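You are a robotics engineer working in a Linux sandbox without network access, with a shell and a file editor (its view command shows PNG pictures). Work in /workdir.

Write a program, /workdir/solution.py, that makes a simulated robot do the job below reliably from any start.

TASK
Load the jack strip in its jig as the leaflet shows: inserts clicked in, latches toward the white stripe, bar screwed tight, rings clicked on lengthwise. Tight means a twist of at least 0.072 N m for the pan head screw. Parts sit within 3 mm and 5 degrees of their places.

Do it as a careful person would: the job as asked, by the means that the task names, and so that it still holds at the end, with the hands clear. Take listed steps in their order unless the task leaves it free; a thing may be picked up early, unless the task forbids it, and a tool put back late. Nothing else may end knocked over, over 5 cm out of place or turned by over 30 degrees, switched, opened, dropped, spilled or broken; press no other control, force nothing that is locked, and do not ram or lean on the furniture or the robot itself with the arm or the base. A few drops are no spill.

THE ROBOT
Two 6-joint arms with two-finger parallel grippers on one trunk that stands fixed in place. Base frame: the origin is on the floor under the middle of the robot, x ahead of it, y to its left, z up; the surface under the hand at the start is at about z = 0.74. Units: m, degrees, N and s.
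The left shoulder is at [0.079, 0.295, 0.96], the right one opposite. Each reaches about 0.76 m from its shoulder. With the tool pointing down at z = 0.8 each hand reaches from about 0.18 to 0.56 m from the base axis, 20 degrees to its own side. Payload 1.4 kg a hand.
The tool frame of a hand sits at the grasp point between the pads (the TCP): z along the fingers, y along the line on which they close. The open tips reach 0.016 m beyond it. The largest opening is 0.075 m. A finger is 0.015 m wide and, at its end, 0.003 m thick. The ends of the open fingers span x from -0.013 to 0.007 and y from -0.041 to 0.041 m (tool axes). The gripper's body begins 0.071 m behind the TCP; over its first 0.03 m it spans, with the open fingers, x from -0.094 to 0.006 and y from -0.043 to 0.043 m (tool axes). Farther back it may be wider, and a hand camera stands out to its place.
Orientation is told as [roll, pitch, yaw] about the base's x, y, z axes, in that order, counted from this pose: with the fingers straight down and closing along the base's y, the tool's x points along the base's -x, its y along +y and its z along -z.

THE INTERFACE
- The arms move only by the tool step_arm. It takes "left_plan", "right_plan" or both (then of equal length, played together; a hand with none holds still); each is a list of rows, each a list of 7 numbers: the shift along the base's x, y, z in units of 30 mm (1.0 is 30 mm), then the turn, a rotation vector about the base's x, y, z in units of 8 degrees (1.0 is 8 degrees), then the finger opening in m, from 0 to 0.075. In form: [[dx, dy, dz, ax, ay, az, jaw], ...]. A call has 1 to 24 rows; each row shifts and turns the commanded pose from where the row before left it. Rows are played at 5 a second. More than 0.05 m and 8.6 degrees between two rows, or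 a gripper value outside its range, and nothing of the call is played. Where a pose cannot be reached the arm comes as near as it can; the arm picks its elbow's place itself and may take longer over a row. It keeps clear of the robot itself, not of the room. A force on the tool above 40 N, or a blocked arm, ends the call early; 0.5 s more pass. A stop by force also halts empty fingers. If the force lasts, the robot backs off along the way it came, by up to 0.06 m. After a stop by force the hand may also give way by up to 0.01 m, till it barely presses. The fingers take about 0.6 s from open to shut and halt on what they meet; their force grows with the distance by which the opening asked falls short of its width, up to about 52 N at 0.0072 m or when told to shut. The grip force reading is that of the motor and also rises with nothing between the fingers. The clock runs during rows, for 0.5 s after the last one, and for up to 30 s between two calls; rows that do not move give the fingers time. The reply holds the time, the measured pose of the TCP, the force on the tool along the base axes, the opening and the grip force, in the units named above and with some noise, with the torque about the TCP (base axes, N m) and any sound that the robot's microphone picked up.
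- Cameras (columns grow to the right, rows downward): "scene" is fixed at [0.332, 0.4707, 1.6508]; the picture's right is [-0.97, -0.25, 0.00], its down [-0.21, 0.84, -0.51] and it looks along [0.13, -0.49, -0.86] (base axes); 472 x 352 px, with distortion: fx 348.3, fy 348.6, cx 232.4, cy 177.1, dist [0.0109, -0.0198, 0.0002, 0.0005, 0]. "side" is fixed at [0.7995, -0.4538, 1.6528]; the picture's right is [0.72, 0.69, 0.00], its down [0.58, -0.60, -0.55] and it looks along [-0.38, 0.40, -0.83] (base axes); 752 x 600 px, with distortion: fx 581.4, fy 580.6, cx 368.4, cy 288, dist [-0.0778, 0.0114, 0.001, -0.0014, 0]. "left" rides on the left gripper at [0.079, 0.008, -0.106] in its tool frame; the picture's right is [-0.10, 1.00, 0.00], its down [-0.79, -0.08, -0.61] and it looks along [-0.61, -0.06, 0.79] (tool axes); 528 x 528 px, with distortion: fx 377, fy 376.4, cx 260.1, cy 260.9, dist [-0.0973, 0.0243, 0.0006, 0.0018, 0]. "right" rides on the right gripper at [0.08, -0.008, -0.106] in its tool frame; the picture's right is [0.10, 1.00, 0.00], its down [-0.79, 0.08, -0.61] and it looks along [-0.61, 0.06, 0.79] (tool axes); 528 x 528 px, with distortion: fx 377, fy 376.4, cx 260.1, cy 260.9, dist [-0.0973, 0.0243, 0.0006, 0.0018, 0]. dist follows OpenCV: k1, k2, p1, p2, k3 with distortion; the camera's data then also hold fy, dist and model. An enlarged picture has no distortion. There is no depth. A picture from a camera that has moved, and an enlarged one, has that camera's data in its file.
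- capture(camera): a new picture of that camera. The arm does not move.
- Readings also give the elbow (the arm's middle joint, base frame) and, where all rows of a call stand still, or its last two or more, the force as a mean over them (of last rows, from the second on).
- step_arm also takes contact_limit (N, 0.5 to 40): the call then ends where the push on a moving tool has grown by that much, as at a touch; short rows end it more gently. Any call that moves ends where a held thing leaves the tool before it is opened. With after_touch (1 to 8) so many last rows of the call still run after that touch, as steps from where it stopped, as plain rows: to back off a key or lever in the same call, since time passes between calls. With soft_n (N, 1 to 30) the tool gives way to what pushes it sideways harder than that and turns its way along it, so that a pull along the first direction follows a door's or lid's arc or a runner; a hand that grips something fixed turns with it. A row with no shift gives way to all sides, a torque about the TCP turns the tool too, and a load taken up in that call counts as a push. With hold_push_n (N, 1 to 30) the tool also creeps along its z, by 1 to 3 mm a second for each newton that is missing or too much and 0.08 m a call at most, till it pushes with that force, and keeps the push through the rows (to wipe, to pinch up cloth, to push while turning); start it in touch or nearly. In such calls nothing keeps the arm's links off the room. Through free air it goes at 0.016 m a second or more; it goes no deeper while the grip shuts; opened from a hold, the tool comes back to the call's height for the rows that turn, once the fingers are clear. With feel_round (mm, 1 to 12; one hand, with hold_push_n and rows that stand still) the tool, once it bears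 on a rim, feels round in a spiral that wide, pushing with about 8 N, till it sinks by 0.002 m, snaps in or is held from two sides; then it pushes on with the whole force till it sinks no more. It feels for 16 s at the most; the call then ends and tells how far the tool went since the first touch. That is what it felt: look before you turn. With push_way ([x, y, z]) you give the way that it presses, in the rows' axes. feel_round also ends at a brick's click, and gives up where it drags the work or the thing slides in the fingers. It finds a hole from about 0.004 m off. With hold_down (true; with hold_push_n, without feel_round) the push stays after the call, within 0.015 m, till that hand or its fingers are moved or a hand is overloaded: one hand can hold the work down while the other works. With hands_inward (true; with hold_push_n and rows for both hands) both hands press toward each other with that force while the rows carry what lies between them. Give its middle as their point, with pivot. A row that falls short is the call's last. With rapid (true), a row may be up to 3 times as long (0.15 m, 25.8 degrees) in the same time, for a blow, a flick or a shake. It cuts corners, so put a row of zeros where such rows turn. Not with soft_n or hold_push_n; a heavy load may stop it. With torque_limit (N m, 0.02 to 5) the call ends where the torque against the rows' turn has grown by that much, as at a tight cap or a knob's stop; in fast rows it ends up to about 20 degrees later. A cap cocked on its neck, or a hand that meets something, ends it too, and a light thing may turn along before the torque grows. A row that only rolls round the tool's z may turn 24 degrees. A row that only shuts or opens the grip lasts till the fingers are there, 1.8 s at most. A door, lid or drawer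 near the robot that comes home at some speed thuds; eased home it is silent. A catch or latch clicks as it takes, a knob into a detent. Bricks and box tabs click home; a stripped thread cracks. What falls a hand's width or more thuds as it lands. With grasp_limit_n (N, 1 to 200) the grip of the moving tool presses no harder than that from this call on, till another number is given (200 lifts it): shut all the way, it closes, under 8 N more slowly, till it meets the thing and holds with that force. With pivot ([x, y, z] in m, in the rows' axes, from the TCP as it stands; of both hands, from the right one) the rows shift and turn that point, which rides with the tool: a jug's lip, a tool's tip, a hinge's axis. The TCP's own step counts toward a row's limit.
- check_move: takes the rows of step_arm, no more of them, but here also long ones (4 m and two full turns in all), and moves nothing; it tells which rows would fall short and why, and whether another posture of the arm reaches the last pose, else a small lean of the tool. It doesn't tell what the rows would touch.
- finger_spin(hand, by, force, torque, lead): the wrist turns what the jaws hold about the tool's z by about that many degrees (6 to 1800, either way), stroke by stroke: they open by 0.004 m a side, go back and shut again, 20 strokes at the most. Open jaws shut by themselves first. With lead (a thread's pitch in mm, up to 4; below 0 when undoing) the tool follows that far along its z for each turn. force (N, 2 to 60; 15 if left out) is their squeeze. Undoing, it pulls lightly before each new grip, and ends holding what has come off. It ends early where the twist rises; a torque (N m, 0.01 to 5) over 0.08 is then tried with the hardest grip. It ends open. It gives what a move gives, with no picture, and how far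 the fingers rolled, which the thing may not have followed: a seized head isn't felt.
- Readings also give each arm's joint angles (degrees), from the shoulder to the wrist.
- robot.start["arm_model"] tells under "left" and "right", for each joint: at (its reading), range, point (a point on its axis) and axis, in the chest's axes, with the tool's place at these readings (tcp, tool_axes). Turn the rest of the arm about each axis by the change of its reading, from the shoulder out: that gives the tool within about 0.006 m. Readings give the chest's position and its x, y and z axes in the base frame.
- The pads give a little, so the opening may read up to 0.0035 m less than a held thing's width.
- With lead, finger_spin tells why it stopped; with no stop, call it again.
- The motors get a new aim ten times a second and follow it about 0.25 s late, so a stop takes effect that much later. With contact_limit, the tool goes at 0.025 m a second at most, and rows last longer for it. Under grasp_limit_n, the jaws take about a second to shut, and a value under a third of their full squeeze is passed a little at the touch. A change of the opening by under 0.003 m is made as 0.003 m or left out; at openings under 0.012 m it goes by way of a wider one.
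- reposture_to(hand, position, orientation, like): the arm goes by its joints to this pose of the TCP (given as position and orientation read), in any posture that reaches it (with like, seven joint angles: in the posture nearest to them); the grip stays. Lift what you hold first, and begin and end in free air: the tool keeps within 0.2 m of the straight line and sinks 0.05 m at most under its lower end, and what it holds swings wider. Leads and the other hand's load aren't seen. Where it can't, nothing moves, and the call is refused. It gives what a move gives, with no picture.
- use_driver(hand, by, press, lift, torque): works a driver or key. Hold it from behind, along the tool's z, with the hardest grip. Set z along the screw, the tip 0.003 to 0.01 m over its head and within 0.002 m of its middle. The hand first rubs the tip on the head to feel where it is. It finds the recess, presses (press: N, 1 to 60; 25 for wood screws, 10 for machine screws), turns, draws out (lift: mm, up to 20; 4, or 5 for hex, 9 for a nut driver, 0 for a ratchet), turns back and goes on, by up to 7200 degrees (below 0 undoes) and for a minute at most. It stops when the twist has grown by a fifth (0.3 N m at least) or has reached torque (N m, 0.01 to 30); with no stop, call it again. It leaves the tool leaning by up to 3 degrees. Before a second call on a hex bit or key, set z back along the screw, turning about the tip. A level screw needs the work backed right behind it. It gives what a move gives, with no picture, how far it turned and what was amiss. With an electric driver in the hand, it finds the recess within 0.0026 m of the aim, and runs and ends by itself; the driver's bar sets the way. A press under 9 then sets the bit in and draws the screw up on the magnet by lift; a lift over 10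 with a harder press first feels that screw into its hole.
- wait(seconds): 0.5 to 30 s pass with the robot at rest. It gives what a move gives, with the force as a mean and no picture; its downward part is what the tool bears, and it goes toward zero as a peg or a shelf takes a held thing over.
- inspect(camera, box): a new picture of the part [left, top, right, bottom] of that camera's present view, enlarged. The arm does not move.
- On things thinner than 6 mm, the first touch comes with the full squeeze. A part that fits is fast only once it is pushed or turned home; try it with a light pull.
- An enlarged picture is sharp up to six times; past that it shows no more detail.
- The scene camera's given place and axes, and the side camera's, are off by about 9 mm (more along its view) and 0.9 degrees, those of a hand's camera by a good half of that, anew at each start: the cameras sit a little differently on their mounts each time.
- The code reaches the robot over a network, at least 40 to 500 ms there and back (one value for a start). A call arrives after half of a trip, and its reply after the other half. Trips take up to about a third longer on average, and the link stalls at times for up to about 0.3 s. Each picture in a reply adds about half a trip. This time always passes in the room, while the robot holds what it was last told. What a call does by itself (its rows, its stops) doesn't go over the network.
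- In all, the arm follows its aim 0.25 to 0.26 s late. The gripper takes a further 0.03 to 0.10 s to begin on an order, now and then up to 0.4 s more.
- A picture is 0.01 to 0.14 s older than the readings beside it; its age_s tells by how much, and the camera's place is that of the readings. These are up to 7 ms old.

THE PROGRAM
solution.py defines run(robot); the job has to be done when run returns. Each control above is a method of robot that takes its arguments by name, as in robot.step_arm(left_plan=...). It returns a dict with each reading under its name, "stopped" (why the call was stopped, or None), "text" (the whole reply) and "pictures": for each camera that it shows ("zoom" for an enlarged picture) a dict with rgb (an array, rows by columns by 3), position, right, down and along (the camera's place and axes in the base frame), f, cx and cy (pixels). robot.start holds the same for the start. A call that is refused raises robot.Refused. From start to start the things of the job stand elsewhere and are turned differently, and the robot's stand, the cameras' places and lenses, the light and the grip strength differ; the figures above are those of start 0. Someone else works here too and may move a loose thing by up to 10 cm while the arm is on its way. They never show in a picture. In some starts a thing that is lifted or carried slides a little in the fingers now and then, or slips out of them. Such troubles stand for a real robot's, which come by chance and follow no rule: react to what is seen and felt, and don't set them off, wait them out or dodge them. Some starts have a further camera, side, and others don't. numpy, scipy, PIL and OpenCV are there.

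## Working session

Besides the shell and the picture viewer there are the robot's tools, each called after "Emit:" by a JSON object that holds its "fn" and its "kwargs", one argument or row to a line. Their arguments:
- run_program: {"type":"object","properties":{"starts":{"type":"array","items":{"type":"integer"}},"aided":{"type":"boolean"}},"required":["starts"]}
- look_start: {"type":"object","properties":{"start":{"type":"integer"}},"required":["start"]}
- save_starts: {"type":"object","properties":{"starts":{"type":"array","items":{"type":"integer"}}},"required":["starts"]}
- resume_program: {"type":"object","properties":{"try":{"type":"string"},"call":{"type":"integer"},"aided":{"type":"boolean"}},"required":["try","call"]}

Start 0 reads:
clock: 0.0
left_position: [0.3334, 0.2134, 0.9814]
left_orientation: [0.2, -0.2, -0.3]
left_contact_force: [0.3, 0.1, 0.6]
left_ft_torque: [-0.02, 0.0, 0.01]
left_opening: 0.075
left_grasp_force: 0.0
left_joint angles: [15.4, 12.3, 0.0, 90.6, 77.0, 90.3, 15.2]
left_elbow: [0.134, 0.2801, 1.2179]
right_position: [0.2728, -0.4428, 0.9801]
right_orientation: [-0.6, 0.1, -0.3]
right_contact_force: [-0.3, -0.3, -0.1]
right_ft_torque: [-0.02, 0.0, -0.02]
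right_opening: 0.075
right_grasp_force: 0.1
right_joint angles: [-28.7, 4.6, 0.0, 99.8, 75.4, 90.6, -28.5]
right_elbow: [0.096, -0.32, 1.2231]
chest position: [0.0, -0.0, 0.96]
chest axes: [[1.0, -0.0004, 0.0], [0.0004, 1.0, 0.0], [0.0, 0.0, 1.0]]
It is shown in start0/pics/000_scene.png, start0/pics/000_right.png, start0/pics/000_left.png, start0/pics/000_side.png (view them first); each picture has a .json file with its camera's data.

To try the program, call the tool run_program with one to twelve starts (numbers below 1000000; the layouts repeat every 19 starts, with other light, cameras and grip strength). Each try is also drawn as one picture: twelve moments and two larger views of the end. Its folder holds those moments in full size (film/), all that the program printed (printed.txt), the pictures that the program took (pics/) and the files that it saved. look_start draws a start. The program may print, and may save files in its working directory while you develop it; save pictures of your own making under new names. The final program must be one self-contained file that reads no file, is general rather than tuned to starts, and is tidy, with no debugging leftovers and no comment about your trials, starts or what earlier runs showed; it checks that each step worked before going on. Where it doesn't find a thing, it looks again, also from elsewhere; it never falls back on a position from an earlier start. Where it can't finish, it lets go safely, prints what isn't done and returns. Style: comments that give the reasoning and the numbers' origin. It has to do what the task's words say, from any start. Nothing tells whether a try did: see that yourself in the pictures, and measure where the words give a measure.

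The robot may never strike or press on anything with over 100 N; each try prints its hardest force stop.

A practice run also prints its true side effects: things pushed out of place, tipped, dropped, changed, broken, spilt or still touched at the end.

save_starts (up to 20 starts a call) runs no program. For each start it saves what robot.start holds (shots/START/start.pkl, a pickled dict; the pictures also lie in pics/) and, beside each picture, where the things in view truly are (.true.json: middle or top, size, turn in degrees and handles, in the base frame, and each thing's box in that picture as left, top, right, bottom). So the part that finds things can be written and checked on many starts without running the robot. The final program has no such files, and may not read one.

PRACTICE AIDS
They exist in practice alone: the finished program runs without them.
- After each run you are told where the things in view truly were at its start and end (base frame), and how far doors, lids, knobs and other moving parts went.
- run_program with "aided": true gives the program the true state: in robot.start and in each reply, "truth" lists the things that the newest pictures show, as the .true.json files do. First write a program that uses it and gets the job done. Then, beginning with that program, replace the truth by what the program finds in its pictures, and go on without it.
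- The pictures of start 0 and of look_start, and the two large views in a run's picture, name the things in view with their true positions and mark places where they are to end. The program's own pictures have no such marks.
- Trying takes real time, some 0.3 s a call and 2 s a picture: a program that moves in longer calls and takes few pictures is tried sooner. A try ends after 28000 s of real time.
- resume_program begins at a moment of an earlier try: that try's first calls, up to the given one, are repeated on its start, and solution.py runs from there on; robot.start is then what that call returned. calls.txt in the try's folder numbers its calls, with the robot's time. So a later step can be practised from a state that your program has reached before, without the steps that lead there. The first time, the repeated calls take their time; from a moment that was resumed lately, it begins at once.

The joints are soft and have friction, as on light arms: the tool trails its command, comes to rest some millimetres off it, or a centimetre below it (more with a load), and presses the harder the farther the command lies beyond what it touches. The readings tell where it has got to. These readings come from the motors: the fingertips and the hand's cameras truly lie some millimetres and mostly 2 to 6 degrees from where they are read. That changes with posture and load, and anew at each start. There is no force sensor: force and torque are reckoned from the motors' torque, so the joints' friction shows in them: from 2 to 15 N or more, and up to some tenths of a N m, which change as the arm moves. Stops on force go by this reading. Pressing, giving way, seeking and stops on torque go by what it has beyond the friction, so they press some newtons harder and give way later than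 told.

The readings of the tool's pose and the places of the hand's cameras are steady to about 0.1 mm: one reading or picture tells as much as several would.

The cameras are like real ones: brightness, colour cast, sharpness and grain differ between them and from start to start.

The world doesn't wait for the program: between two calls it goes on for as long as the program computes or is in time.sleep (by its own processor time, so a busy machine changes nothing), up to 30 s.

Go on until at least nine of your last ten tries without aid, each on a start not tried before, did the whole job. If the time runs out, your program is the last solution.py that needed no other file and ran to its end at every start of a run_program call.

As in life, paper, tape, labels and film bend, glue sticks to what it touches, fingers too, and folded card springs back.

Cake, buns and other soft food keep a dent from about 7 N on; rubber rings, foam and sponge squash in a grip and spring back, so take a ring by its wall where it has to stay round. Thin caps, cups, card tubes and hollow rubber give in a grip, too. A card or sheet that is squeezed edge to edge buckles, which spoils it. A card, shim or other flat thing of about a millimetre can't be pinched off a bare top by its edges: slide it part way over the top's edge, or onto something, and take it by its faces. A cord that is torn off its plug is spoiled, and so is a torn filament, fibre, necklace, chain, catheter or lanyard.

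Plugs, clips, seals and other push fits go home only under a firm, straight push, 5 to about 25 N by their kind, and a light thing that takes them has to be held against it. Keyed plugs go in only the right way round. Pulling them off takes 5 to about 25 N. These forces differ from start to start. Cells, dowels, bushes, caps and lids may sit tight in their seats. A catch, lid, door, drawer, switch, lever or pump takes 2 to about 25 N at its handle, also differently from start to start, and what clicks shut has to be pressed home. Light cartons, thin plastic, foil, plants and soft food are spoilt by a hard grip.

```bash
cd /workdir; ls -laR . | head -60; nproc; free -g; python3 -c "import cv2, scipy, numpy; print(cv2.__version__, scipy.__version__, numpy.__version__)"
```

```text
.:
total 16
drwxr-xr-x  4 agent agent 4096 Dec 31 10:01 .
drwxr-xr-x 22 root  root  4096 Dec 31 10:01 ..
drwxr-xr-x  2 agent agent 4096 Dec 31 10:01 pics
drwxr-xr-x  3 agent agent 4096 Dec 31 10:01 start0

./pics:
total 8
drwxr-xr-x 2 agent agent 4096 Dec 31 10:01 .
drwxr-xr-x 4 agent agent 4096 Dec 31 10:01 ..

./start0:
total 12
drwxr-xr-x 3 agent agent 4096 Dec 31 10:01 .
drwxr-xr-x 4 agent agent 4096 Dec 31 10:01 ..
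drwxr-xr-x 2 agent agent 4096 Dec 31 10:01 pics

./start0/pics:
total 1676
drwxr-xr-x 2 agent agent   4096 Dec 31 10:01 .
drwxr-xr-x 3 agent agent   4096 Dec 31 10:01 ..
-rw-r--r-- 1 agent agent    277 Jan  1  1970 000_left.json
-rw-r--r-- 1 agent agent 404805 Jan  1  1970 000_left.png
-rw-r--r-- 1 agent agent    274 Jan  1  1970 000_right.json
-rw-r--r-- 1 agent agent 392176 Jan  1  1970 000_right.png
-rw-r--r-- 1 agent agent    274 Jan  1  1970 000_scene.json
-rw-r--r-- 1 agent agent 285956 Jan  1  1970 000_scene.png
-rw-r--r-- 1 agent agent    276 Jan  1  1970 000_side.json
-rw-r--r-- 1 agent agent 606142 Jan  1  1970 000_side.png
2
               total        used        free      shared  buff/cache   available
Mem:               3           0           3           0           0           3
Swap:              0           0           0
4.12.0 1.16.1 2.3.5
```

View /workdir/start0/pics/000_scene.png

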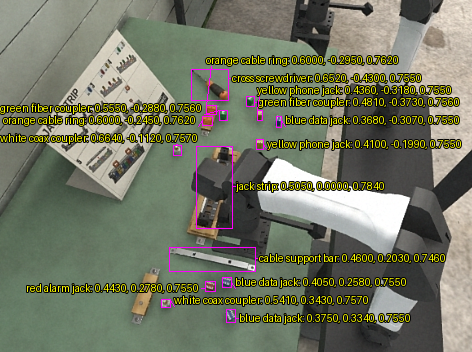

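View /workdir/start0/pics/000_right.png

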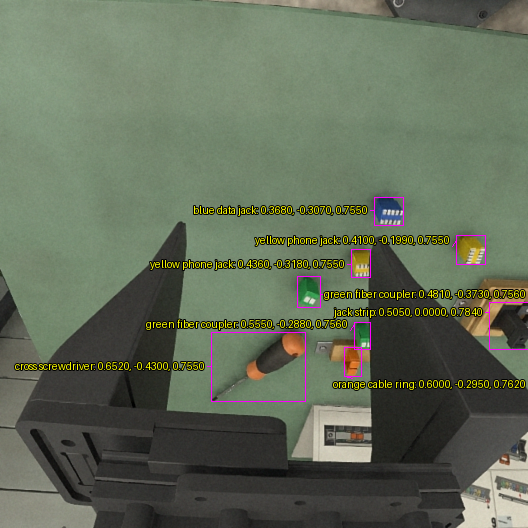

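View /workdir/start0/pics/000_left.png

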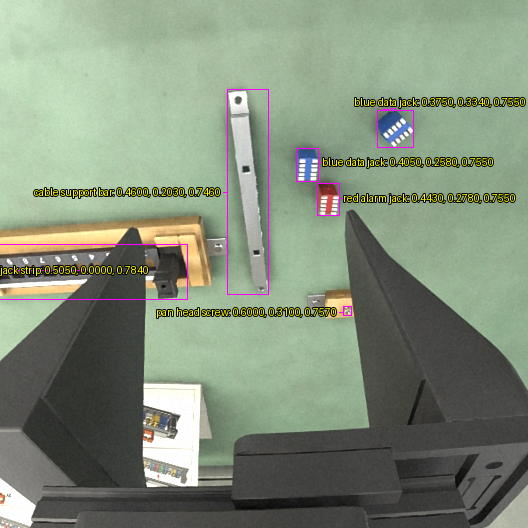

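View /workdir/start0/pics/000_side.png

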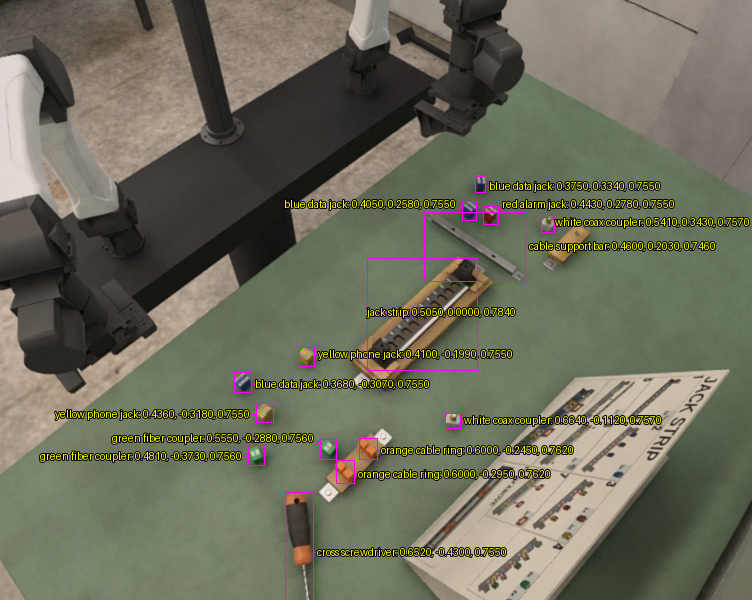

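Emit:
{"fn": "save_starts", "kwargs": {
  "starts": [0,1,2,3,4,5,6,7,8,9,10,11,12,13,14,15,16,17,18]
}}

```text
shots/0: start.pkl, pics/000_scene.true.json, pics/000_right.true.json, pics/000_left.true.json, pics/000_side.true.json
shots/1: start.pkl, pics/000_scene.true.json, pics/000_right.true.json, pics/000_left.true.json, pics/000_side.true.json
shots/2: start.pkl, pics/000_scene.true.json, pics/000_right.true.json, pics/000_left.true.json, pics/000_side.true.json
shots/3: start.pkl, pics/000_scene.true.json, pics/000_right.true.json, pics/000_left.true.json, pics/000_side.true.json
shots/4: start.pkl, pics/000_scene.true.json, pics/000_right.true.json, pics/000_left.true.json, pics/000_side.true.json
shots/5: start.pkl, pics/000_scene.true.json, pics/000_right.true.json, pics/000_left.true.json, pics/000_side.true.json
shots/6: start.pkl, pics/000_scene.true.json, pics/000_right.true.json, pics/000_left.true.json, pics/000_side.true.json
shots/7: start.pkl, pics/000_scene.true.json, pics/000_right.true.json, pics/000_left.true.json, pics/000_side.true.json
shots/8: start.pkl, pics/000_scene.true.json, pics/000_right.true.json, pics/000_left.true.json, pics/000_side.true.json
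shots/9: start.pkl, pics/000_scene.true.json, pics/000_right.true.json, pics/000_left.true.json, pics/000_side.true.json
shots/10: start.pkl, pics/000_scene.true.json, pics/000_right.true.json, pics/000_left.true.json, pics/000_side.true.json
shots/11: start.pkl, pics/000_scene.true.json, pics/000_right.true.json, pics/000_left.true.json, pics/000_side.true.json
shots/12: start.pkl, pics/000_scene.true.json, pics/000_right.true.json, pics/000_left.true.json, pics/000_side.true.json
shots/13: start.pkl, pics/000_scene.true.json, pics/000_right.true.json, pics/000_left.true.json, pics/000_side.true.json
shots/14: start.pkl, pics/000_scene.true.json, pics/000_right.true.json, pics/000_left.true.json, pics/000_side.true.json
shots/15: start.pkl, pics/000_scene.true.json, pics/000_right.true.json, pics/000_left.true.json, pics/000_side.true.json
shots/16: start.pkl, pics/000_scene.true.json, pics/000_right.true.json, pics/000_left.true.json, pics/000_side.true.json
shots/17: start.pkl, pics/000_scene.true.json, pics/000_right.true.json, pics/000_left.true.json, pics/000_side.true.json
shots/18: start.pkl, pics/000_scene.true.json, pics/000_right.true.json, pics/000_left.true.json, pics/000_side.true.json
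```

```bash
cd /workdir; cat start0/pics/*.json; ls shots shots/0 shots/0/pics
```

```text
{"position": [0.2528, 0.2209, 1.0874], "right": [0.1023, 0.9947, 0.0045], "down": [0.7843, -0.0835, 0.6147], "along": [0.6118, -0.0594, -0.7887], "f": 377.0, "cx": 260.1, "cy": 260.9, "fy": 376.4, "dist": [-0.0973, 0.0243, 0.0006, 0.0018, 0], "model": "radial", "age_s": 0.016}{"position": [0.1941, -0.4485, 1.0855], "right": [-0.0933, 0.9956, -0.0099], "down": [0.788, 0.08, 0.6104], "along": [0.6086, 0.0491, -0.792], "f": 377.0, "cx": 260.1, "cy": 260.9, "fy": 376.4, "dist": [-0.0973, 0.0243, 0.0006, 0.0018, 0], "model": "radial", "age_s": 0.036}{"position": [0.332, 0.4707, 1.6508], "right": [-0.9688, -0.2479, 0.0], "down": [-0.2138, 0.8357, -0.5058], "along": [0.1254, -0.49, -0.8627], "f": 348.3, "cx": 232.4, "cy": 177.1, "fy": 348.6, "dist": [0.0109, -0.0198, 0.0002, 0.0005, 0], "model": "radial", "age_s": 0.122}{"position": [0.7995, -0.4538, 1.6528], "right": [0.7202, 0.6938, 0.0], "down": [0.5781, -0.6001, -0.5528], "along": [-0.3835, 0.3981, -0.8333], "f": 581.4, "cx": 368.4, "cy": 288.0, "fy": 580.6, "dist": [-0.0778, 0.0114, 0.001, -0.0014, 0], "model": "radial", "age_s": 0.084}shots:
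0
1
10
11
12
13
14
15
16
17
18
2
3
4
5
6
7
8
9

shots/0:
pics
start.pkl

shots/0/pics:
000_left.json
000_left.png
000_left.true.json
000_right.json
000_right.png
000_right.true.json
000_scene.json
000_scene.png
000_scene.true.json
000_side.json
000_side.png
000_side.true.json
```

```bash
cd /workdir; cat shots/0/pics/000_side.true.json; echo; python3 -c "
import pickle
d=pickle.load(open('shots/0/start.pkl','rb'))
for k,v in d.items():
    if k=='pictures':
        for c,p in v.items(): print(c,{a:(b if a!='rgb' else b.shape) for a,b in p.items()})
    else: print(k,':',v)
"
```

```text
{"time_s": 0.0, "things": [{"name": "cable support bar", "centre": [0.46, 0.203, 0.746], "size": [0.239, 0.016, 0.011], "yaw": 1.0, "tilt": 0, "foot_top_z": [0.74, 0.751], "box": [424, 212, 525, 281]}, {"name": "blue data jack", "centre": [0.405, 0.258, 0.755], "size": [0.016, 0.021, 0.03], "yaw": -94.0, "tilt": 0, "foot_top_z": [0.74, 0.77], "box": [462, 201, 476, 220]}, {"name": "yellow phone jack", "centre": [0.41, -0.199, 0.755], "size": [0.016, 0.021, 0.03], "yaw": -84.0, "tilt": 0, "foot_top_z": [0.74, 0.77], "box": [299, 347, 314, 366]}, {"name": "white coax coupler", "centre": [0.541, 0.343, 0.757], "size": [0.016, 0.021, 0.034], "yaw": -69.0, "tilt": 0, "foot_top_z": [0.74, 0.774], "box": [541, 217, 554, 232]}, {"name": "blue data jack", "centre": [0.368, -0.307, 0.755], "size": [0.016, 0.021, 0.03], "yaw": 1.0, "tilt": 0, "foot_top_z": [0.74, 0.77], "box": [234, 372, 251, 392]}, {"name": "green fiber coupler", "centre": [0.481, -0.373, 0.756], "size": [0.016, 0.021, 0.032], "yaw": -111.0, "tilt": 0, "foot_top_z": [0.74, 0.772], "box": [248, 445, 264, 465]}, {"name": "red alarm jack", "centre": [0.443, 0.278, 0.755], "size": [0.016, 0.021, 0.03], "yaw": 86.0, "tilt": 0, "foot_top_z":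 [0.74, 0.77], "box": [483, 206, 498, 224]}, {"name": "blue data jack", "centre": [0.375, 0.334, 0.755], "size": [0.016, 0.021, 0.03], "yaw": -137.0, "tilt": 0, "foot_top_z": [0.74, 0.77], "box": [475, 176, 485, 192]}, {"name": "white coax coupler", "centre": [0.664, -0.112, 0.757], "size": [0.016, 0.021, 0.034], "yaw": -57.0, "tilt": 0, "foot_top_z": [0.74, 0.774], "box": [445, 413, 460, 428]}, {"name": "yellow phone jack", "centre": [0.436, -0.318, 0.755], "size": [0.016, 0.021, 0.03], "yaw": 7.0, "tilt": 0, "foot_top_z": [0.74, 0.77], "box": [256, 403, 273, 422]}, {"name": "green fiber coupler", "centre": [0.555, -0.288, 0.756], "size": [0.016, 0.021, 0.032], "yaw": -84.0, "tilt": 0, "foot_top_z": [0.74, 0.772], "box": [320, 439, 336, 459]}, {"name": "orange cable ring", "centre": [0.6, -0.245, 0.762], "size": [0.03, 0.012, 0.033], "yaw": 0.0, "tilt": 0, "foot_top_z": [0.745, 0.778], "box": [359, 438, 377, 459]}, {"name": "pan head screw", "centre": [0.6, 0.31, 0.757], "size": [0.009, 0.009, 0.014], "yaw": -90.0, "tilt": 0, "foot_top_z": [0.75, 0.764]}, {"name": "orange cable ring", "centre": [0.6, -0.295, 0.762], "size": [0.03, 0.012, 0.033], "yaw": 0.0, "tilt": 0, "foot_top_z": [0.745, 0.778], "box": [336, 460, 354, 483]}, {"name": "jack strip", "centre": [0.505, 0.0, 0.784], "size": [0.254, 0.044, 0.048], "yaw": -90.0, "tilt": 0, "foot_top_z": [0.76, 0.808], "box": [367, 258, 477, 370]}, {"name": "cross screwdriver", "centre": [0.652, -0.43, 0.755], "size": [0.204, 0.034, 0.031], "yaw": -35.0, "tilt": 0, "foot_top_z": [0.74, 0.771], "handles": [[0.605, -0.398, 0.755]], "box": [285, 492, 313, 614]}]}
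stopped : None
text : clock: 0.0
left_position: [0.3334, 0.2134, 0.9814]
left_orientation: [0.2, -0.2, -0.3]
left_contact_force: [0.3, 0.1, 0.6]
left_ft_torque: [-0.02, 0.0, 0.01]
left_opening: 0.075
left_grasp_force: 0.0
left_joint angles: [15.4, 12.3, 0.0, 90.6, 77.0, 90.3, 15.2]
left_elbow: [0.134, 0.2801, 1.2179]
right_position: [0.2728, -0.4428, 0.9801]
right_orientation: [-0.6, 0.1, -0.3]
right_contact_force: [-0.3, -0.3, -0.1]
right_ft_torque: [-0.02, 0.0, -0.02]
right_opening: 0.075
right_grasp_force: 0.1
right_joint angles: [-28.7, 4.6, 0.0, 99.8, 75.4, 90.6, -28.5]
right_elbow: [0.096, -0.32, 1.2231]
chest position: [0.0, -0.0, 0.96]
chest axes: [[1.0, -0.0004, 0.0], [0.0004, 1.0, 0.0], [0.0, 0.0, 1.0]]
clock : 0.0
left_position : [0.3334, 0.2134, 0.9814]
left_orientation : [0.2, -0.2, -0.3]
left_contact_force : [0.3, 0.1, 0.6]
left_ft_torque : [-0.02, 0.0, 0.01]
left_opening : 0.075
left_grasp_force : 0.0
left_joint angles : [15.4, 12.3, 0.0, 90.6, 77.0, 90.3, 15.2]
left_elbow : [0.134, 0.2801, 1.2179]
right_position : [0.2728, -0.4428, 0.9801]
right_orientation : [-0.6, 0.1, -0.3]
right_contact_force : [-0.3, -0.3, -0.1]
right_ft_torque : [-0.02, 0.0, -0.02]
right_opening : 0.075
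right_grasp_force : 0.1
right_joint angles : [-28.7, 4.6, 0.0, 99.8, 75.4, 90.6, -28.5]
right_elbow : [0.096, -0.32, 1.2231]
chest position : [0.0, -0.0, 0.96]
chest axes : [[1.0, -0.0004, 0.0], [0.0004, 1.0, 0.0], [0.0, 0.0, 1.0]]
scene {'position': array([0.332 , 0.4707, 1.6508]), 'right': array([-0.9688, -0.2479,  0.    ]), 'down': array([-0.2138,  0.8357, -0.5058]), 'along': array([ 0.1254, -0.49  , -0.8627]), 'f': 348.3, 'cx': 232.4, 'cy': 177.1, 'fy': 348.6, 'dist': array([ 0.0109, -0.0198,  0.0002,  0.0005,  0.    ]), 'model': 'radial', 'age_s': 0.122, 'rgb': (352, 472, 3)}
right {'position': array([ 0.1941, -0.4485,  1.0855]), 'right': array([-0.0933,  0.9956, -0.0099]), 'down': array([0.788 , 0.08  , 0.6104]), 'along': array([ 0.6086,  0.0491, -0.792 ]), 'f': 377.0, 'cx': 260.1, 'cy': 260.9, 'fy': 376.4, 'dist': array([-0.0973,  0.0243,  0.0006,  0.0018,  0.    ]), 'model': 'radial', 'age_s': 0.036, 'rgb': (528, 528, 3)}
left {'position': array([0.2528, 0.2209, 1.0874]), 'right': array([0.1023, 0.9947, 0.0045]), 'down': array([ 0.7843, -0.0835,  0.6147]), 'along': array([ 0.6118, -0.0594, -0.7887]), 'f': 377.0, 'cx': 260.1, 'cy': 260.9, 'fy': 376.4, 'dist': array([-0.0973,  0.0243,  0.0006,  0.0018,  0.    ]), 'model': 'radial', 'age_s': 0.016, 'rgb': (528, 528, 3)}
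side {'position': array([ 0.7995, -0.4538,  1.6528]), 'right': array([0.7202, 0.6938, 0.    ]), 'down': array([ 0.5781, -0.6001, -0.5528]), 'along': array([-0.3835,  0.3981, -0.8333]), 'f': 581.4, 'cx': 368.4, 'cy': 288.0, 'fy': 580.6, 'dist': array([-0.0778,  0.0114,  0.001 , -0.0014,  0.    ]), 'model': 'radial', 'age_s': 0.084, 'rgb': (600, 752, 3)}
arm_model : {'left': {'at': [15.42, 12.32, 0.0, 90.56, 77.03, 90.27, 15.15], 'range': [[-148.0, 173.0], [-88.0, 118.0], [0.0, 0.0], [2.0, 175.0], [-88.0, 88.0], [2.0, 178.0], [-118.0, 118.0]], 'point': [[0.06, 0.3, -0.0409], [0.0793, 0.2947, 0.0], [0.0793, 0.2947, 0.0], [0.1336, 0.2797, 0.2579], [0.3767, 0.2126, 0.2618], [0.4149, 0.2021, 0.1879], [0.3769, 0.2128, 0.1525]], 'axis': [[0.0, 0.0, -1.0], [0.2659, 0.964, 0.0], [0.0, 0.0, 0.0], [0.2659, 0.964, 0.0], [0.2659, 0.964, 0.0], [0.964, -0.2659, 0.0017], [-0.0029, -0.004, 1.0]], 'slides': [False, False, False, False, False, False, False], 'tcp': [0.3333, 0.2135, 0.0214], 'tool_axes': [[-1.0, 0.0046, -0.0028], [0.0046, 1.0, 0.0041], [0.0029, 0.004, -1.0]]}, 'right': {'at': [-28.75, 4.61, 0.0, 99.82, 75.4, 90.57, -28.51], 'range': [[-148.0, 173.0], [-88.0, 118.0], [0.0, 0.0], [2.0, 175.0], [-88.0, 88.0], [2.0, 178.0], [-118.0, 118.0]], 'point': [[0.06, -0.3, -0.0409], [0.0775, -0.3096, 0.0], [0.0775, -0.3096, 0.0], [0.0961, -0.3198, 0.2631], [0.3173, -0.4411, 0.2602], [0.3521, -0.4602, 0.1863], [0.3174, -0.4416, 0.1509]], 'axis': [[0.0, 0.0, 1.0], [0.4809, 0.8768, 0.0], [0.0, 0.0, 0.0], [0.4809, 0.8768, 0.0], [0.4809, 0.8768, 0.0], [-0.8768, 0.4809, -0.0031], [-0.002, -0.0101, -0.9999]], 'slides': [False, False, False, False, False, False, False], 'tcp': [0.2731, -0.4427, 0.02], 'tool_axes': [[-1.0, 0.0042, 0.002], [0.0042, 0.9999, -0.0102], [-0.002, -0.0101, -0.9999]]}}
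```

```bash
cd /workdir; cat > tr.py <<'E'
import json,glob,sys
def truth(s):
    out={}
    for f in glob.glob(f'/workdir/shots/{s}/pics/*.true.json'):
        for t in json.load(open(f))['things']:
            t=dict(t); t.pop('box',None)
            out[(t['name'],tuple(t.get('centre',t.get('top',[]))))]=t
    return [out[k] for k in sorted(out)]
if __name__=='__main__':
    for s in range(19):
        print('==',s)
        for t in truth(s): print('  ',t['name'],t['centre'],t['size'],t['yaw'],t['tilt'],t['foot_top_z'],t.get('handles',''))
E
python3 tr.py | head -140
```

```text
== 0
   blue data jack [0.368, -0.307, 0.755] [0.016, 0.021, 0.03] 1.0 0 [0.74, 0.77] 
   blue data jack [0.375, 0.334, 0.755] [0.016, 0.021, 0.03] -137.0 0 [0.74, 0.77] 
   blue data jack [0.405, 0.258, 0.755] [0.016, 0.021, 0.03] -94.0 0 [0.74, 0.77] 
   cable support bar [0.46, 0.203, 0.746] [0.239, 0.016, 0.011] 1.0 0 [0.74, 0.751] 
   cross screwdriver [0.652, -0.43, 0.755] [0.204, 0.034, 0.031] -35.0 0 [0.74, 0.771] [[0.605, -0.398, 0.755]]
   green fiber coupler [0.481, -0.373, 0.756] [0.016, 0.021, 0.032] -111.0 0 [0.74, 0.772] 
   green fiber coupler [0.555, -0.288, 0.756] [0.016, 0.021, 0.032] -84.0 0 [0.74, 0.772] 
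   jack strip [0.505, 0.0, 0.784] [0.254, 0.044, 0.048] -90.0 0 [0.76, 0.808] 
   orange cable ring [0.6, -0.295, 0.762] [0.03, 0.012, 0.033] 0.0 0 [0.745, 0.778] 
   orange cable ring [0.6, -0.245, 0.762] [0.03, 0.012, 0.033] 0.0 0 [0.745, 0.778] 
   pan head screw [0.6, 0.31, 0.757] [0.009, 0.009, 0.014] -90.0 0 [0.75, 0.764] 
   red alarm jack [0.443, 0.278, 0.755] [0.016, 0.021, 0.03] 86.0 0 [0.74, 0.77] 
   white coax coupler [0.541, 0.343, 0.757] [0.016, 0.021, 0.034] -69.0 0 [0.74, 0.774] 
   white coax coupler [0.664, -0.112, 0.757] [0.016, 0.021, 0.034] -57.0 0 [0.74, 0.774] 
   yellow phone jack [0.41, -0.199, 0.755] [0.016, 0.021, 0.03] -84.0 0 [0.74, 0.77] 
   yellow phone jack [0.436, -0.318, 0.755] [0.016, 0.021, 0.03] 7.0 0 [0.74, 0.77] 
== 1
   blue data jack [0.411, -0.19, 0.755] [0.016, 0.021, 0.03] 4.0 0 [0.74, 0.77] 
   blue data jack [0.475, 0.277, 0.755] [0.016, 0.021, 0.03] -111.0 0 [0.74, 0.77] 
   blue data jack [0.517, 0.343, 0.755] [0.016, 0.021, 0.03] -114.0 0 [0.74, 0.77] 
   cable support bar [0.518, 0.201, 0.746] [0.239, 0.016, 0.011] 3.0 0 [0.74, 0.751] 
   cross screwdriver [0.527, -0.436, 0.755] [0.204, 0.034, 0.031] 23.0 0 [0.74, 0.771] [[0.475, -0.458, 0.755]]
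   green fiber coupler [0.415, -0.238, 0.756] [0.016, 0.021, 0.032] -100.0 0 [0.74, 0.772] 
   green fiber coupler [0.627, -0.174, 0.756] [0.016, 0.021, 0.032] -97.0 0 [0.74, 0.772] 
   orange cable ring [0.6, -0.295, 0.762] [0.03, 0.012, 0.033] 0.0 0 [0.745, 0.778] 
   orange cable ring [0.6, -0.245, 0.762] [0.03, 0.012, 0.033] 0.0 0 [0.745, 0.778] 
   pan head screw [0.6, 0.31, 0.757] [0.009, 0.009, 0.014] -90.0 0 [0.75, 0.764] 
   pan head screw [0.6, 0.36, 0.757] [0.009, 0.009, 0.014] -90.0 0 [0.75, 0.764] 
   red alarm jack [0.516, 0.27, 0.755] [0.016, 0.021, 0.03] 59.0 0 [0.74, 0.77] 
   white coax coupler [0.403, 0.245, 0.757] [0.016, 0.021, 0.034] -115.0 0 [0.74, 0.774] 
   white coax coupler [0.419, -0.14, 0.757] [0.016, 0.021, 0.034] -69.0 0 [0.74, 0.774] 
   yellow phone jack [0.374, -0.161, 0.755] [0.016, 0.021, 0.03] -98.0 0 [0.74, 0.77] 
   yellow phone jack [0.511, -0.232, 0.755] [0.016, 0.021, 0.03] 4.0 0 [0.74, 0.77] 
== 2
   blue data jack [0.452, 0.286, 0.755] [0.016, 0.021, 0.03] -56.0 0 [0.74, 0.77] 
   blue data jack [0.489, 0.345, 0.755] [0.016, 0.021, 0.03] -136.0 0 [0.74, 0.77] 
   blue data jack [0.495, -0.26, 0.755] [0.016, 0.021, 0.03] 11.0 0 [0.74, 0.77] 
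   cable support bar [0.519, 0.194, 0.746] [0.239, 0.016, 0.011] 16.0 0 [0.74, 0.751] 
   cross screwdriver [0.584, -0.434, 0.755] [0.204, 0.034, 0.031] -20.0 0 [0.74, 0.771] [[0.531, -0.414, 0.755]]
   green fiber coupler [0.341, -0.252, 0.756] [0.016, 0.021, 0.032] -112.0 0 [0.74, 0.772] 
   green fiber coupler [0.548, -0.199, 0.756] [0.016, 0.021, 0.032] -106.0 0 [0.74, 0.772] 
   orange cable ring [0.6, -0.295, 0.762] [0.03, 0.012, 0.033] 0.0 0 [0.745, 0.778] 
   orange cable ring [0.6, -0.245, 0.762] [0.03, 0.012, 0.033] 0.0 0 [0.745, 0.778] 
   pan head screw [0.6, 0.31, 0.757] [0.009, 0.009, 0.014] -90.0 0 [0.75, 0.764] 
   pan head screw [0.6, 0.36, 0.757] [0.009, 0.009, 0.014] -90.0 0 [0.75, 0.764] 
   red alarm jack [0.507, 0.267, 0.755] [0.016, 0.021, 0.03] 71.0 0 [0.74, 0.77] 
   white coax coupler [0.536, 0.346, 0.757] [0.016, 0.021, 0.034] -77.0 0 [0.74, 0.774] 
   white coax coupler [0.609, -0.145, 0.757] [0.016, 0.021, 0.034] -90.0 0 [0.74, 0.774] 
   yellow phone jack [0.437, -0.252, 0.755] [0.016, 0.021, 0.03] -42.0 0 [0.74, 0.77] 
   yellow phone jack [0.466, -0.348, 0.755] [0.016, 0.021, 0.03] -8.0 0 [0.74, 0.77] 
== 3
   blue data jack [0.342, 0.293, 0.755] [0.016, 0.021, 0.03] -118.0 0 [0.74, 0.77] 
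   blue data jack [0.379, -0.221, 0.755] [0.016, 0.021, 0.03] 11.0 0 [0.74, 0.77] 
   blue data jack [0.439, 0.285, 0.755] [0.016, 0.021, 0.03] -79.0 0 [0.74, 0.77] 
   cable support bar [0.508, 0.218, 0.746] [0.239, 0.016, 0.011] 3.0 0 [0.74, 0.751] 
   cross screwdriver [0.471, -0.41, 0.755] [0.204, 0.034, 0.031] 6.0 0 [0.74, 0.771] [[0.415, -0.417, 0.755]]
   green fiber coupler [0.398, -0.275, 0.756] [0.016, 0.021, 0.032] -74.0 0 [0.74, 0.772] 
   green fiber coupler [0.466, -0.348, 0.756] [0.016, 0.021, 0.032] -121.0 0 [0.74, 0.772] 
   orange cable ring [0.6, -0.295, 0.762] [0.03, 0.012, 0.033] 0.0 0 [0.745, 0.778] 
   orange cable ring [0.6, -0.245, 0.762] [0.03, 0.012, 0.033] 0.0 0 [0.745, 0.778] 
   pan head screw [0.6, 0.31, 0.757] [0.009, 0.009, 0.014] -90.0 0 [0.75, 0.764] 
   pan head screw [0.6, 0.36, 0.757] [0.009, 0.009, 0.014] -90.0 0 [0.75, 0.764] 
   red alarm jack [0.523, 0.263, 0.755] [0.016, 0.021, 0.03] 84.0 0 [0.74, 0.77] 
   white coax coupler [0.526, 0.316, 0.757] [0.016, 0.021, 0.034] -123.0 0 [0.74, 0.774] 
   white coax coupler [0.645, -0.209, 0.757] [0.016, 0.021, 0.034] -77.0 0 [0.74, 0.774] 
   yellow phone jack [0.422, -0.323, 0.755] [0.016, 0.021, 0.03] -31.0 0 [0.74, 0.77] 
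   yellow phone jack [0.558, -0.176, 0.755] [0.016, 0.021, 0.03] -104.0 0 [0.74, 0.77] 
== 4
   blue data jack [0.355, 0.176, 0.755] [0.016, 0.021, 0.03] -103.0 0 [0.74, 0.77] 
   blue data jack [0.428, 0.32, 0.755] [0.016, 0.021, 0.03] -111.0 0 [0.74, 0.77] 
   blue data jack [0.491, -0.306, 0.755] [0.016, 0.021, 0.03] 6.0 0 [0.74, 0.77] 
   cable support bar [0.532, 0.198, 0.746] [0.239, 0.016, 0.011] -19.0 0 [0.74, 0.751] 
   green fiber coupler [0.409, -0.314, 0.756] [0.016, 0.021, 0.032] -119.0 0 [0.74, 0.772] 
   green fiber coupler [0.552, -0.301, 0.756] [0.016, 0.021, 0.032] -61.0 0 [0.74, 0.772] 
   jack strip [0.505, 0.0, 0.784] [0.254, 0.044, 0.048] -90.0 0 [0.76, 0.808] 
   orange cable ring [0.6, -0.295, 0.762] [0.03, 0.012, 0.033] 0.0 0 [0.745, 0.778] 
   orange cable ring [0.6, -0.245, 0.762] [0.03, 0.012, 0.033] 0.0 0 [0.745, 0.778] 
   pan head screw [0.6, 0.31, 0.757] [0.009, 0.009, 0.014] -90.0 0 [0.75, 0.764] 
   pan head screw [0.6, 0.36, 0.757] [0.009, 0.009, 0.014] -90.0 0 [0.75, 0.764] 
   red alarm jack [0.48, 0.283, 0.755] [0.016, 0.021, 0.03] 72.0 0 [0.74, 0.77] 
   white coax coupler [0.544, 0.359, 0.757] [0.016, 0.021, 0.034] -76.0 0 [0.74, 0.774] 
   white coax coupler [0.628, -0.153, 0.757] [0.016, 0.021, 0.034] -80.0 0 [0.74, 0.774] 
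   yellow phone jack [0.403, -0.26, 0.755] [0.016, 0.021, 0.03] -73.0 0 [0.74, 0.77] 
   yellow phone jack [0.543, -0.343, 0.755] [0.016, 0.021, 0.03] -12.0 0 [0.74, 0.77] 
== 5
   blue data jack [0.35, 0.286, 0.755] [0.016, 0.021, 0.03] -58.0 0 [0.74, 0.77] 
   blue data jack [0.447, 0.314, 0.755] [0.016, 0.021, 0.03] -128.0 0 [0.74, 0.77] 
   blue data jack [0.486, -0.22, 0.755] [0.016, 0.021, 0.03] -2.0 0 [0.74, 0.77] 
   cable support bar [0.525, 0.188, 0.746] [0.239, 0.016, 0.011] -14.0 0 [0.74, 0.751] 
   cross screwdriver [0.513, -0.453, 0.755] [0.204, 0.034, 0.031] -5.0 0 [0.74, 0.771] [[0.457, -0.449, 0.755]]
   green fiber coupler [0.421, -0.369, 0.756] [0.016, 0.021, 0.032] -69.0 0 [0.74, 0.772] 
   green fiber coupler [0.541, -0.304, 0.756] [0.016, 0.021, 0.032] -78.0 0 [0.74, 0.772] 
   orange cable ring [0.6, -0.295, 0.762] [0.03, 0.012, 0.033] 0.0 0 [0.745, 0.778] 
   orange cable ring [0.6, -0.245, 0.762] [0.03, 0.012, 0.033] 0.0 0 [0.745, 0.778] 
   pan head screw [0.6, 0.31, 0.757] [0.009, 0.009, 0.014] -90.0 0 [0.75, 0.764] 
   pan head screw [0.6, 0.36, 0.757] [0.009, 0.009, 0.014] -90.0 0 [0.75, 0.764] 
   red alarm jack [0.47, 0.257, 0.755] [0.016, 0.021, 0.03] 89.0 0 [0.74, 0.77] 
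   white coax coupler [0.413, 0.362, 0.757] [0.016, 0.021, 0.034] -84.0 0 [0.74, 0.774] 
   white coax coupler [0.641, -0.144, 0.757] [0.016, 0.021, 0.034] -105.0 0 [0.74, 0.774] 
   yellow phone jack [0.432, -0.267, 0.755] [0.016, 0.021, 0.03] -81.0 0 [0.74, 0.77] 
   yellow phone jack [0.471, -0.324, 0.755] [0.016, 0.021, 0.03] 5.0 0 [0.74, 0.77] 
== 6
   blue data jack [0.395, -0.273, 0.755] [0.016, 0.021, 0.03] 11.0 0 [0.74, 0.77] 
   blue data jack [0.501, 0.316, 0.755] [0.016, 0.021, 0.03] -121.0 0 [0.74, 0.77] 
   blue data jack [0.55, 0.316, 0.755] [0.016, 0.021, 0.03] -82.0 0 [0.74, 0.77] 
   cable support bar [0.559, 0.192, 0.746] [0.239, 0.016, 0.011] -20.0 0 [0.74, 0.751] 
   cross screwdriver [0.489, -0.413, 0.755] [0.204, 0.034, 0.031] -15.0 0 [0.74, 0.771] [[0.435, -0.399, 0.755]]
   green fiber coupler [0.425, -0.336, 0.756] [0.016, 0.021, 0.032] -117.0 0 [0.74, 0.772] 
   green fiber coupler [0.519, -0.217, 0.756] [0.016, 0.021, 0.032] -127.0 0 [0.74, 0.772] 
   orange cable ring [0.6, -0.295, 0.762] [0.03, 0.012, 0.033] 0.0 0 [0.745, 0.778] 
   orange cable ring [0.6, -0.245, 0.762] [0.03, 0.012, 0.033] 0.0 0 [0.745, 0.778] 
   pan head screw [0.6, 0.31, 0.757] [0.009, 0.009, 0.014] -90.0 0 [0.75, 0.764] 
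   pan head screw [0.6, 0.36, 0.757] [0.009, 0.009, 0.014] -90.0 0 [0.75, 0.764] 
   red alarm jack [0.45, 0.278, 0.755] [0.016, 0.021, 0.03] 63.0 0 [0.74, 0.77] 
   white coax coupler [0.399, 0.301, 0.757] [0.016, 0.021, 0.034] -111.0 0 [0.74, 0.774] 
   white coax coupler [0.663, -0.201, 0.757] [0.016, 0.021, 0.034] -53.0 0 [0.74, 0.774] 
   yellow phone jack [0.482, -0.323, 0.755] [0.016, 0.021, 0.03] -1.0 0 [0.74, 0.77] 
   yellow phone jack [0.584, -0.161, 0.755] [0.016, 0.021, 0.03] -83.0 0 [0.74, 0.77] 
== 7
   blue data jack [0.342, -0.274, 0.755] [0.016, 0.021, 0.03] 4.0 0 [0.74, 0.77] 
   blue data jack [0.404, 0.278, 0.755] [0.016, 0.021, 0.03] -77.0 0 [0.74, 0.77] 
   blue data jack [0.415, 0.354, 0.755] [0.016, 0.021, 0.03] -76.0 0 [0.74, 0.77] 
   cable support bar [0.518, 0.228, 0.746] [0.239, 0.016, 0.011] -6.0 0 [0.74, 0.751] 
   cross screwdriver [0.651, -0.432, 0.755] [0.204, 0.034, 0.031] 19.0 0 [0.74, 0.771] [[0.597, -0.45, 0.755]]
   green fiber coupler [0.412, -0.359, 0.756] [0.016, 0.021, 0.032] -107.0 0 [0.74, 0.772] 
   green fiber coupler [0.657, -0.201, 0.756] [0.016, 0.021, 0.032] -102.0 0 [0.74, 0.772] 
   jack strip [0.505, 0.0, 0.784] [0.254, 0.044, 0.048] -90.0 0 [0.76, 0.808] 
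   orange cable ring [0.6, -0.295, 0.762] [0.03, 0.012, 0.033] 0.0 0 [0.745, 0.778] 
   orange cable ring [0.6, -0.245, 0.762] [0.03, 0.012, 0.033] 0.0 0 [0.745, 0.778] 
   pan head screw [0.6, 0.31, 0.757] [0.009, 0.009, 0.014] -90.0 0 [0.75, 0.764] 
   red alarm jack [0.536, 0.284, 0.755] [0.016, 0.021, 0.03] 110.0 0 [0.74, 0.77] 
   white coax coupler [0.468, 0.374, 0.757] [0.016, 0.021, 0.034] -93.0 0 [0.74, 0.774] 
   white coax coupler [0.536, -0.221, 0.757] [0.016, 0.021, 0.034] -56.0 0 [0.74, 0.774] 
   yellow phone jack [0.424, -0.221, 0.755] [0.016, 0.021, 0.03] -89.0 0 [0.74, 0.77] 
   yellow phone jack [0.492, -0.253, 0.755] [0.016, 0.021, 0.03] 20.0 0 [0.74, 0.77] 
== 8
   blue data jack [0.355, -0.296, 0.755] [0.016, 0.021, 0.03] 16.0 0 [0.74, 0.77] 
   blue data jack [0.358, 0.279, 0.755] [0.016, 0.021, 0.03] -91.0 0 [0.74, 0.77] 
   blue data jack [0.366, 0.177, 0.755] [0.016, 0.021, 0.03] -77.0 0 [0.74, 0.77] Traceback (most recent call last):
  File "/workdir/tr.py", line 12, in <module>
    for t in truth(s): print('  ',t['name'],t['centre'],t['size'],t['yaw'],t['tilt'],t['foot_top_z'],t.get('handles',''))
                       ~~~~~^^^^^^^^^^^^^^^^^^^^^^^^^^^^^^^^^^^^^^^^^^^^^^^^^^^^^^^^^^^^^^^^^^^^^^^^^^^^^^^^^^^^^^^^^^^^^
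BrokenPipeError: [Errno 32] Broken pipe
```

```bash
cd /workdir; python3 -c "
import pickle,cv2,numpy as np
ims=[]
for s in range(19):
    d=pickle.load(open(f'shots/{s}/start.pkl','rb'))
    print(s,{c:p['rgb'].shape[:2] for c,p in d['pictures'].items()},d['left_position'],d['right_position'],d['chest position'],d['pictures']['scene']['position'],d['pictures']['scene']['f'],d['pictures']['left']['f'])
    if s<6: ims.append(cv2.resize(d['pictures']['side']['rgb'][:,:,::-1],(660,520)))
cv2.imwrite('pics/m.png',np.vstack([np.hstack(ims[:3]),np.hstack(ims[3:])]))
"
```

```text
0 {'scene': (352, 472), 'right': (528, 528), 'left': (528, 528), 'side': (600, 752)} [0.3334, 0.2134, 0.9814] [0.2728, -0.4428, 0.9801] [0.0, -0.0, 0.96] [0.332  0.4707 1.6508] 348.3 377.0
1 {'scene': (352, 472), 'right': (528, 528), 'left': (528, 528), 'side': (600, 752)} [0.3303, 0.2141, 0.9817] [0.2734, -0.4475, 0.9819] [0.0, 0.0, 0.9598] [0.5294 0.7258 1.4177] 382.1 377.0
2 {'scene': (352, 472), 'right': (528, 528), 'left': (528, 528), 'side': (600, 752)} [0.249, 0.475, 0.9805] [0.2699, -0.446, 0.9792] [-0.0002, -0.0, 0.9601] [ 0.3441 -0.6444  1.6193] 380.0 377.0
3 {'scene': (352, 472), 'right': (528, 528), 'left': (528, 528), 'side': (600, 752)} [0.2489, 0.4773, 0.9808] [0.2738, -0.4481, 0.981] [0.0001, -0.0, 0.9599] [ 0.0889 -0.3801  1.7102] 439.7 377.0
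4 {'scene': (352, 472), 'right': (528, 528), 'left': (528, 528), 'side': (600, 752)} [0.2478, 0.4776, 0.9814] [0.3144, -0.1123, 0.9816] [0.0001, 0.0001, 0.96] [ 0.3505 -0.6872  1.5303] 384.6 377.0
5 {'scene': (352, 472), 'right': (528, 528), 'left': (528, 528), 'side': (600, 752)} [0.2474, 0.4774, 0.9807] [0.2722, -0.4437, 0.9804] [-0.0001, -0.0001, 0.9599] [ 0.7013 -0.7092  1.5189] 406.3 377.0
6 {'scene': (352, 472), 'right': (528, 528), 'left': (528, 528), 'side': (600, 752)} [0.2496, 0.4753, 1.0055] [0.2729, -0.4506, 0.9807] [-0.0, -0.0002, 0.96] [ 0.3381 -0.7681  1.4645] 425.5 377.0
7 {'scene': (352, 472), 'right': (528, 528), 'left': (528, 528), 'side': (600, 752)} [0.3266, 0.2236, 0.9815] [0.2802, -0.438, 0.9814] [-0.0, -0.0, 0.9599] [-0.0653  0.4743  1.9334] 473.4 377.0
8 {'scene': (352, 472), 'right': (528, 528), 'left': (528, 528), 'side': (600, 752)} [0.2422, 0.4891, 1.0176] [0.2765, -0.4359, 0.9792] [-0.0001, 0.0, 0.9601] [0.6202 0.7436 1.5378] 411.0 377.0
9 {'scene': (352, 472), 'right': (528, 528), 'left': (528, 528), 'side': (600, 752)} [0.2571, 0.4687, 0.981] [0.2641, -0.4541, 0.9795] [0.0001, 0.0001, 0.96] [0.3512 0.6129 1.6622] 379.3 377.0
10 {'scene': (352, 472), 'right': (528, 528), 'left': (528, 528), 'side': (600, 752)} [0.2474, 0.4778, 0.9812] [0.2717, -0.4434, 0.9797] [0.0, -0.0001, 0.9602] [0.3566 0.993  1.7854] 473.4 377.0
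11 {'scene': (352, 472), 'right': (528, 528), 'left': (528, 528), 'side': (600, 752)} [0.2475, 0.4763, 0.9816] [0.2706, -0.4438, 1.0079] [-0.0001, -0.0002, 0.9601] [0.445  0.6981 1.6204] 421.9 377.0
12 {'scene': (352, 472), 'right': (528, 528), 'left': (528, 528), 'side': (600, 752)} [0.2467, 0.484, 1.0049] [0.31, -0.1273, 0.9815] [0.0002, 0.0002, 0.9599] [0.4198 0.8065 1.4741] 407.0 377.0
13 {'scene': (352, 472), 'right': (528, 528), 'left': (528, 528), 'side': (600, 752)} [0.2423, 0.4826, 1.0183] [0.2752, -0.4377, 0.9803] [-0.0, 0.0, 0.96] [ 0.4998 -0.6343  1.6451] 384.7 377.0
14 {'scene': (352, 472), 'right': (528, 528), 'left': (528, 528), 'side': (600, 752)} [0.2488, 0.4758, 0.9813] [0.273, -0.4489, 0.9807] [0.0, -0.0002, 0.9599] [ 0.467  -0.5729  1.7109] 350.6 377.0
15 {'scene': (352, 472), 'right': (528, 528), 'left': (528, 528), 'side': (600, 752)} [0.248, 0.4761, 0.9808] [0.2709, -0.4454, 0.9786] [0.0001, -0.0001, 0.9601] [ 0.6014 -0.7487  1.5507] 406.0 377.0
16 {'scene': (352, 472), 'right': (528, 528), 'left': (528, 528), 'side': (600, 752)} [0.2449, 0.4797, 0.9805] [0.2764, -0.4438, 0.9803] [-0.0, -0.0002, 0.96] [0.7228 0.7651 1.4778] 403.2 377.0
17 {'scene': (352, 472), 'right': (528, 528), 'left': (528, 528), 'side': (600, 752)} [0.2505, 0.4753, 0.9807] [0.2696, -0.4471, 1.012] [-0.0001, 0.0, 0.96] [0.4134 0.5894 1.6893] 382.2 377.0
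18 {'scene': (352, 472), 'right': (528, 528), 'left': (528, 528), 'side': (600, 752)} [0.2445, 0.4806, 0.9796] [0.2756, -0.4433, 0.9815] [-0.0, -0.0001, 0.9598] [0.3265 0.5931 1.6979] 408.5 377.0
```

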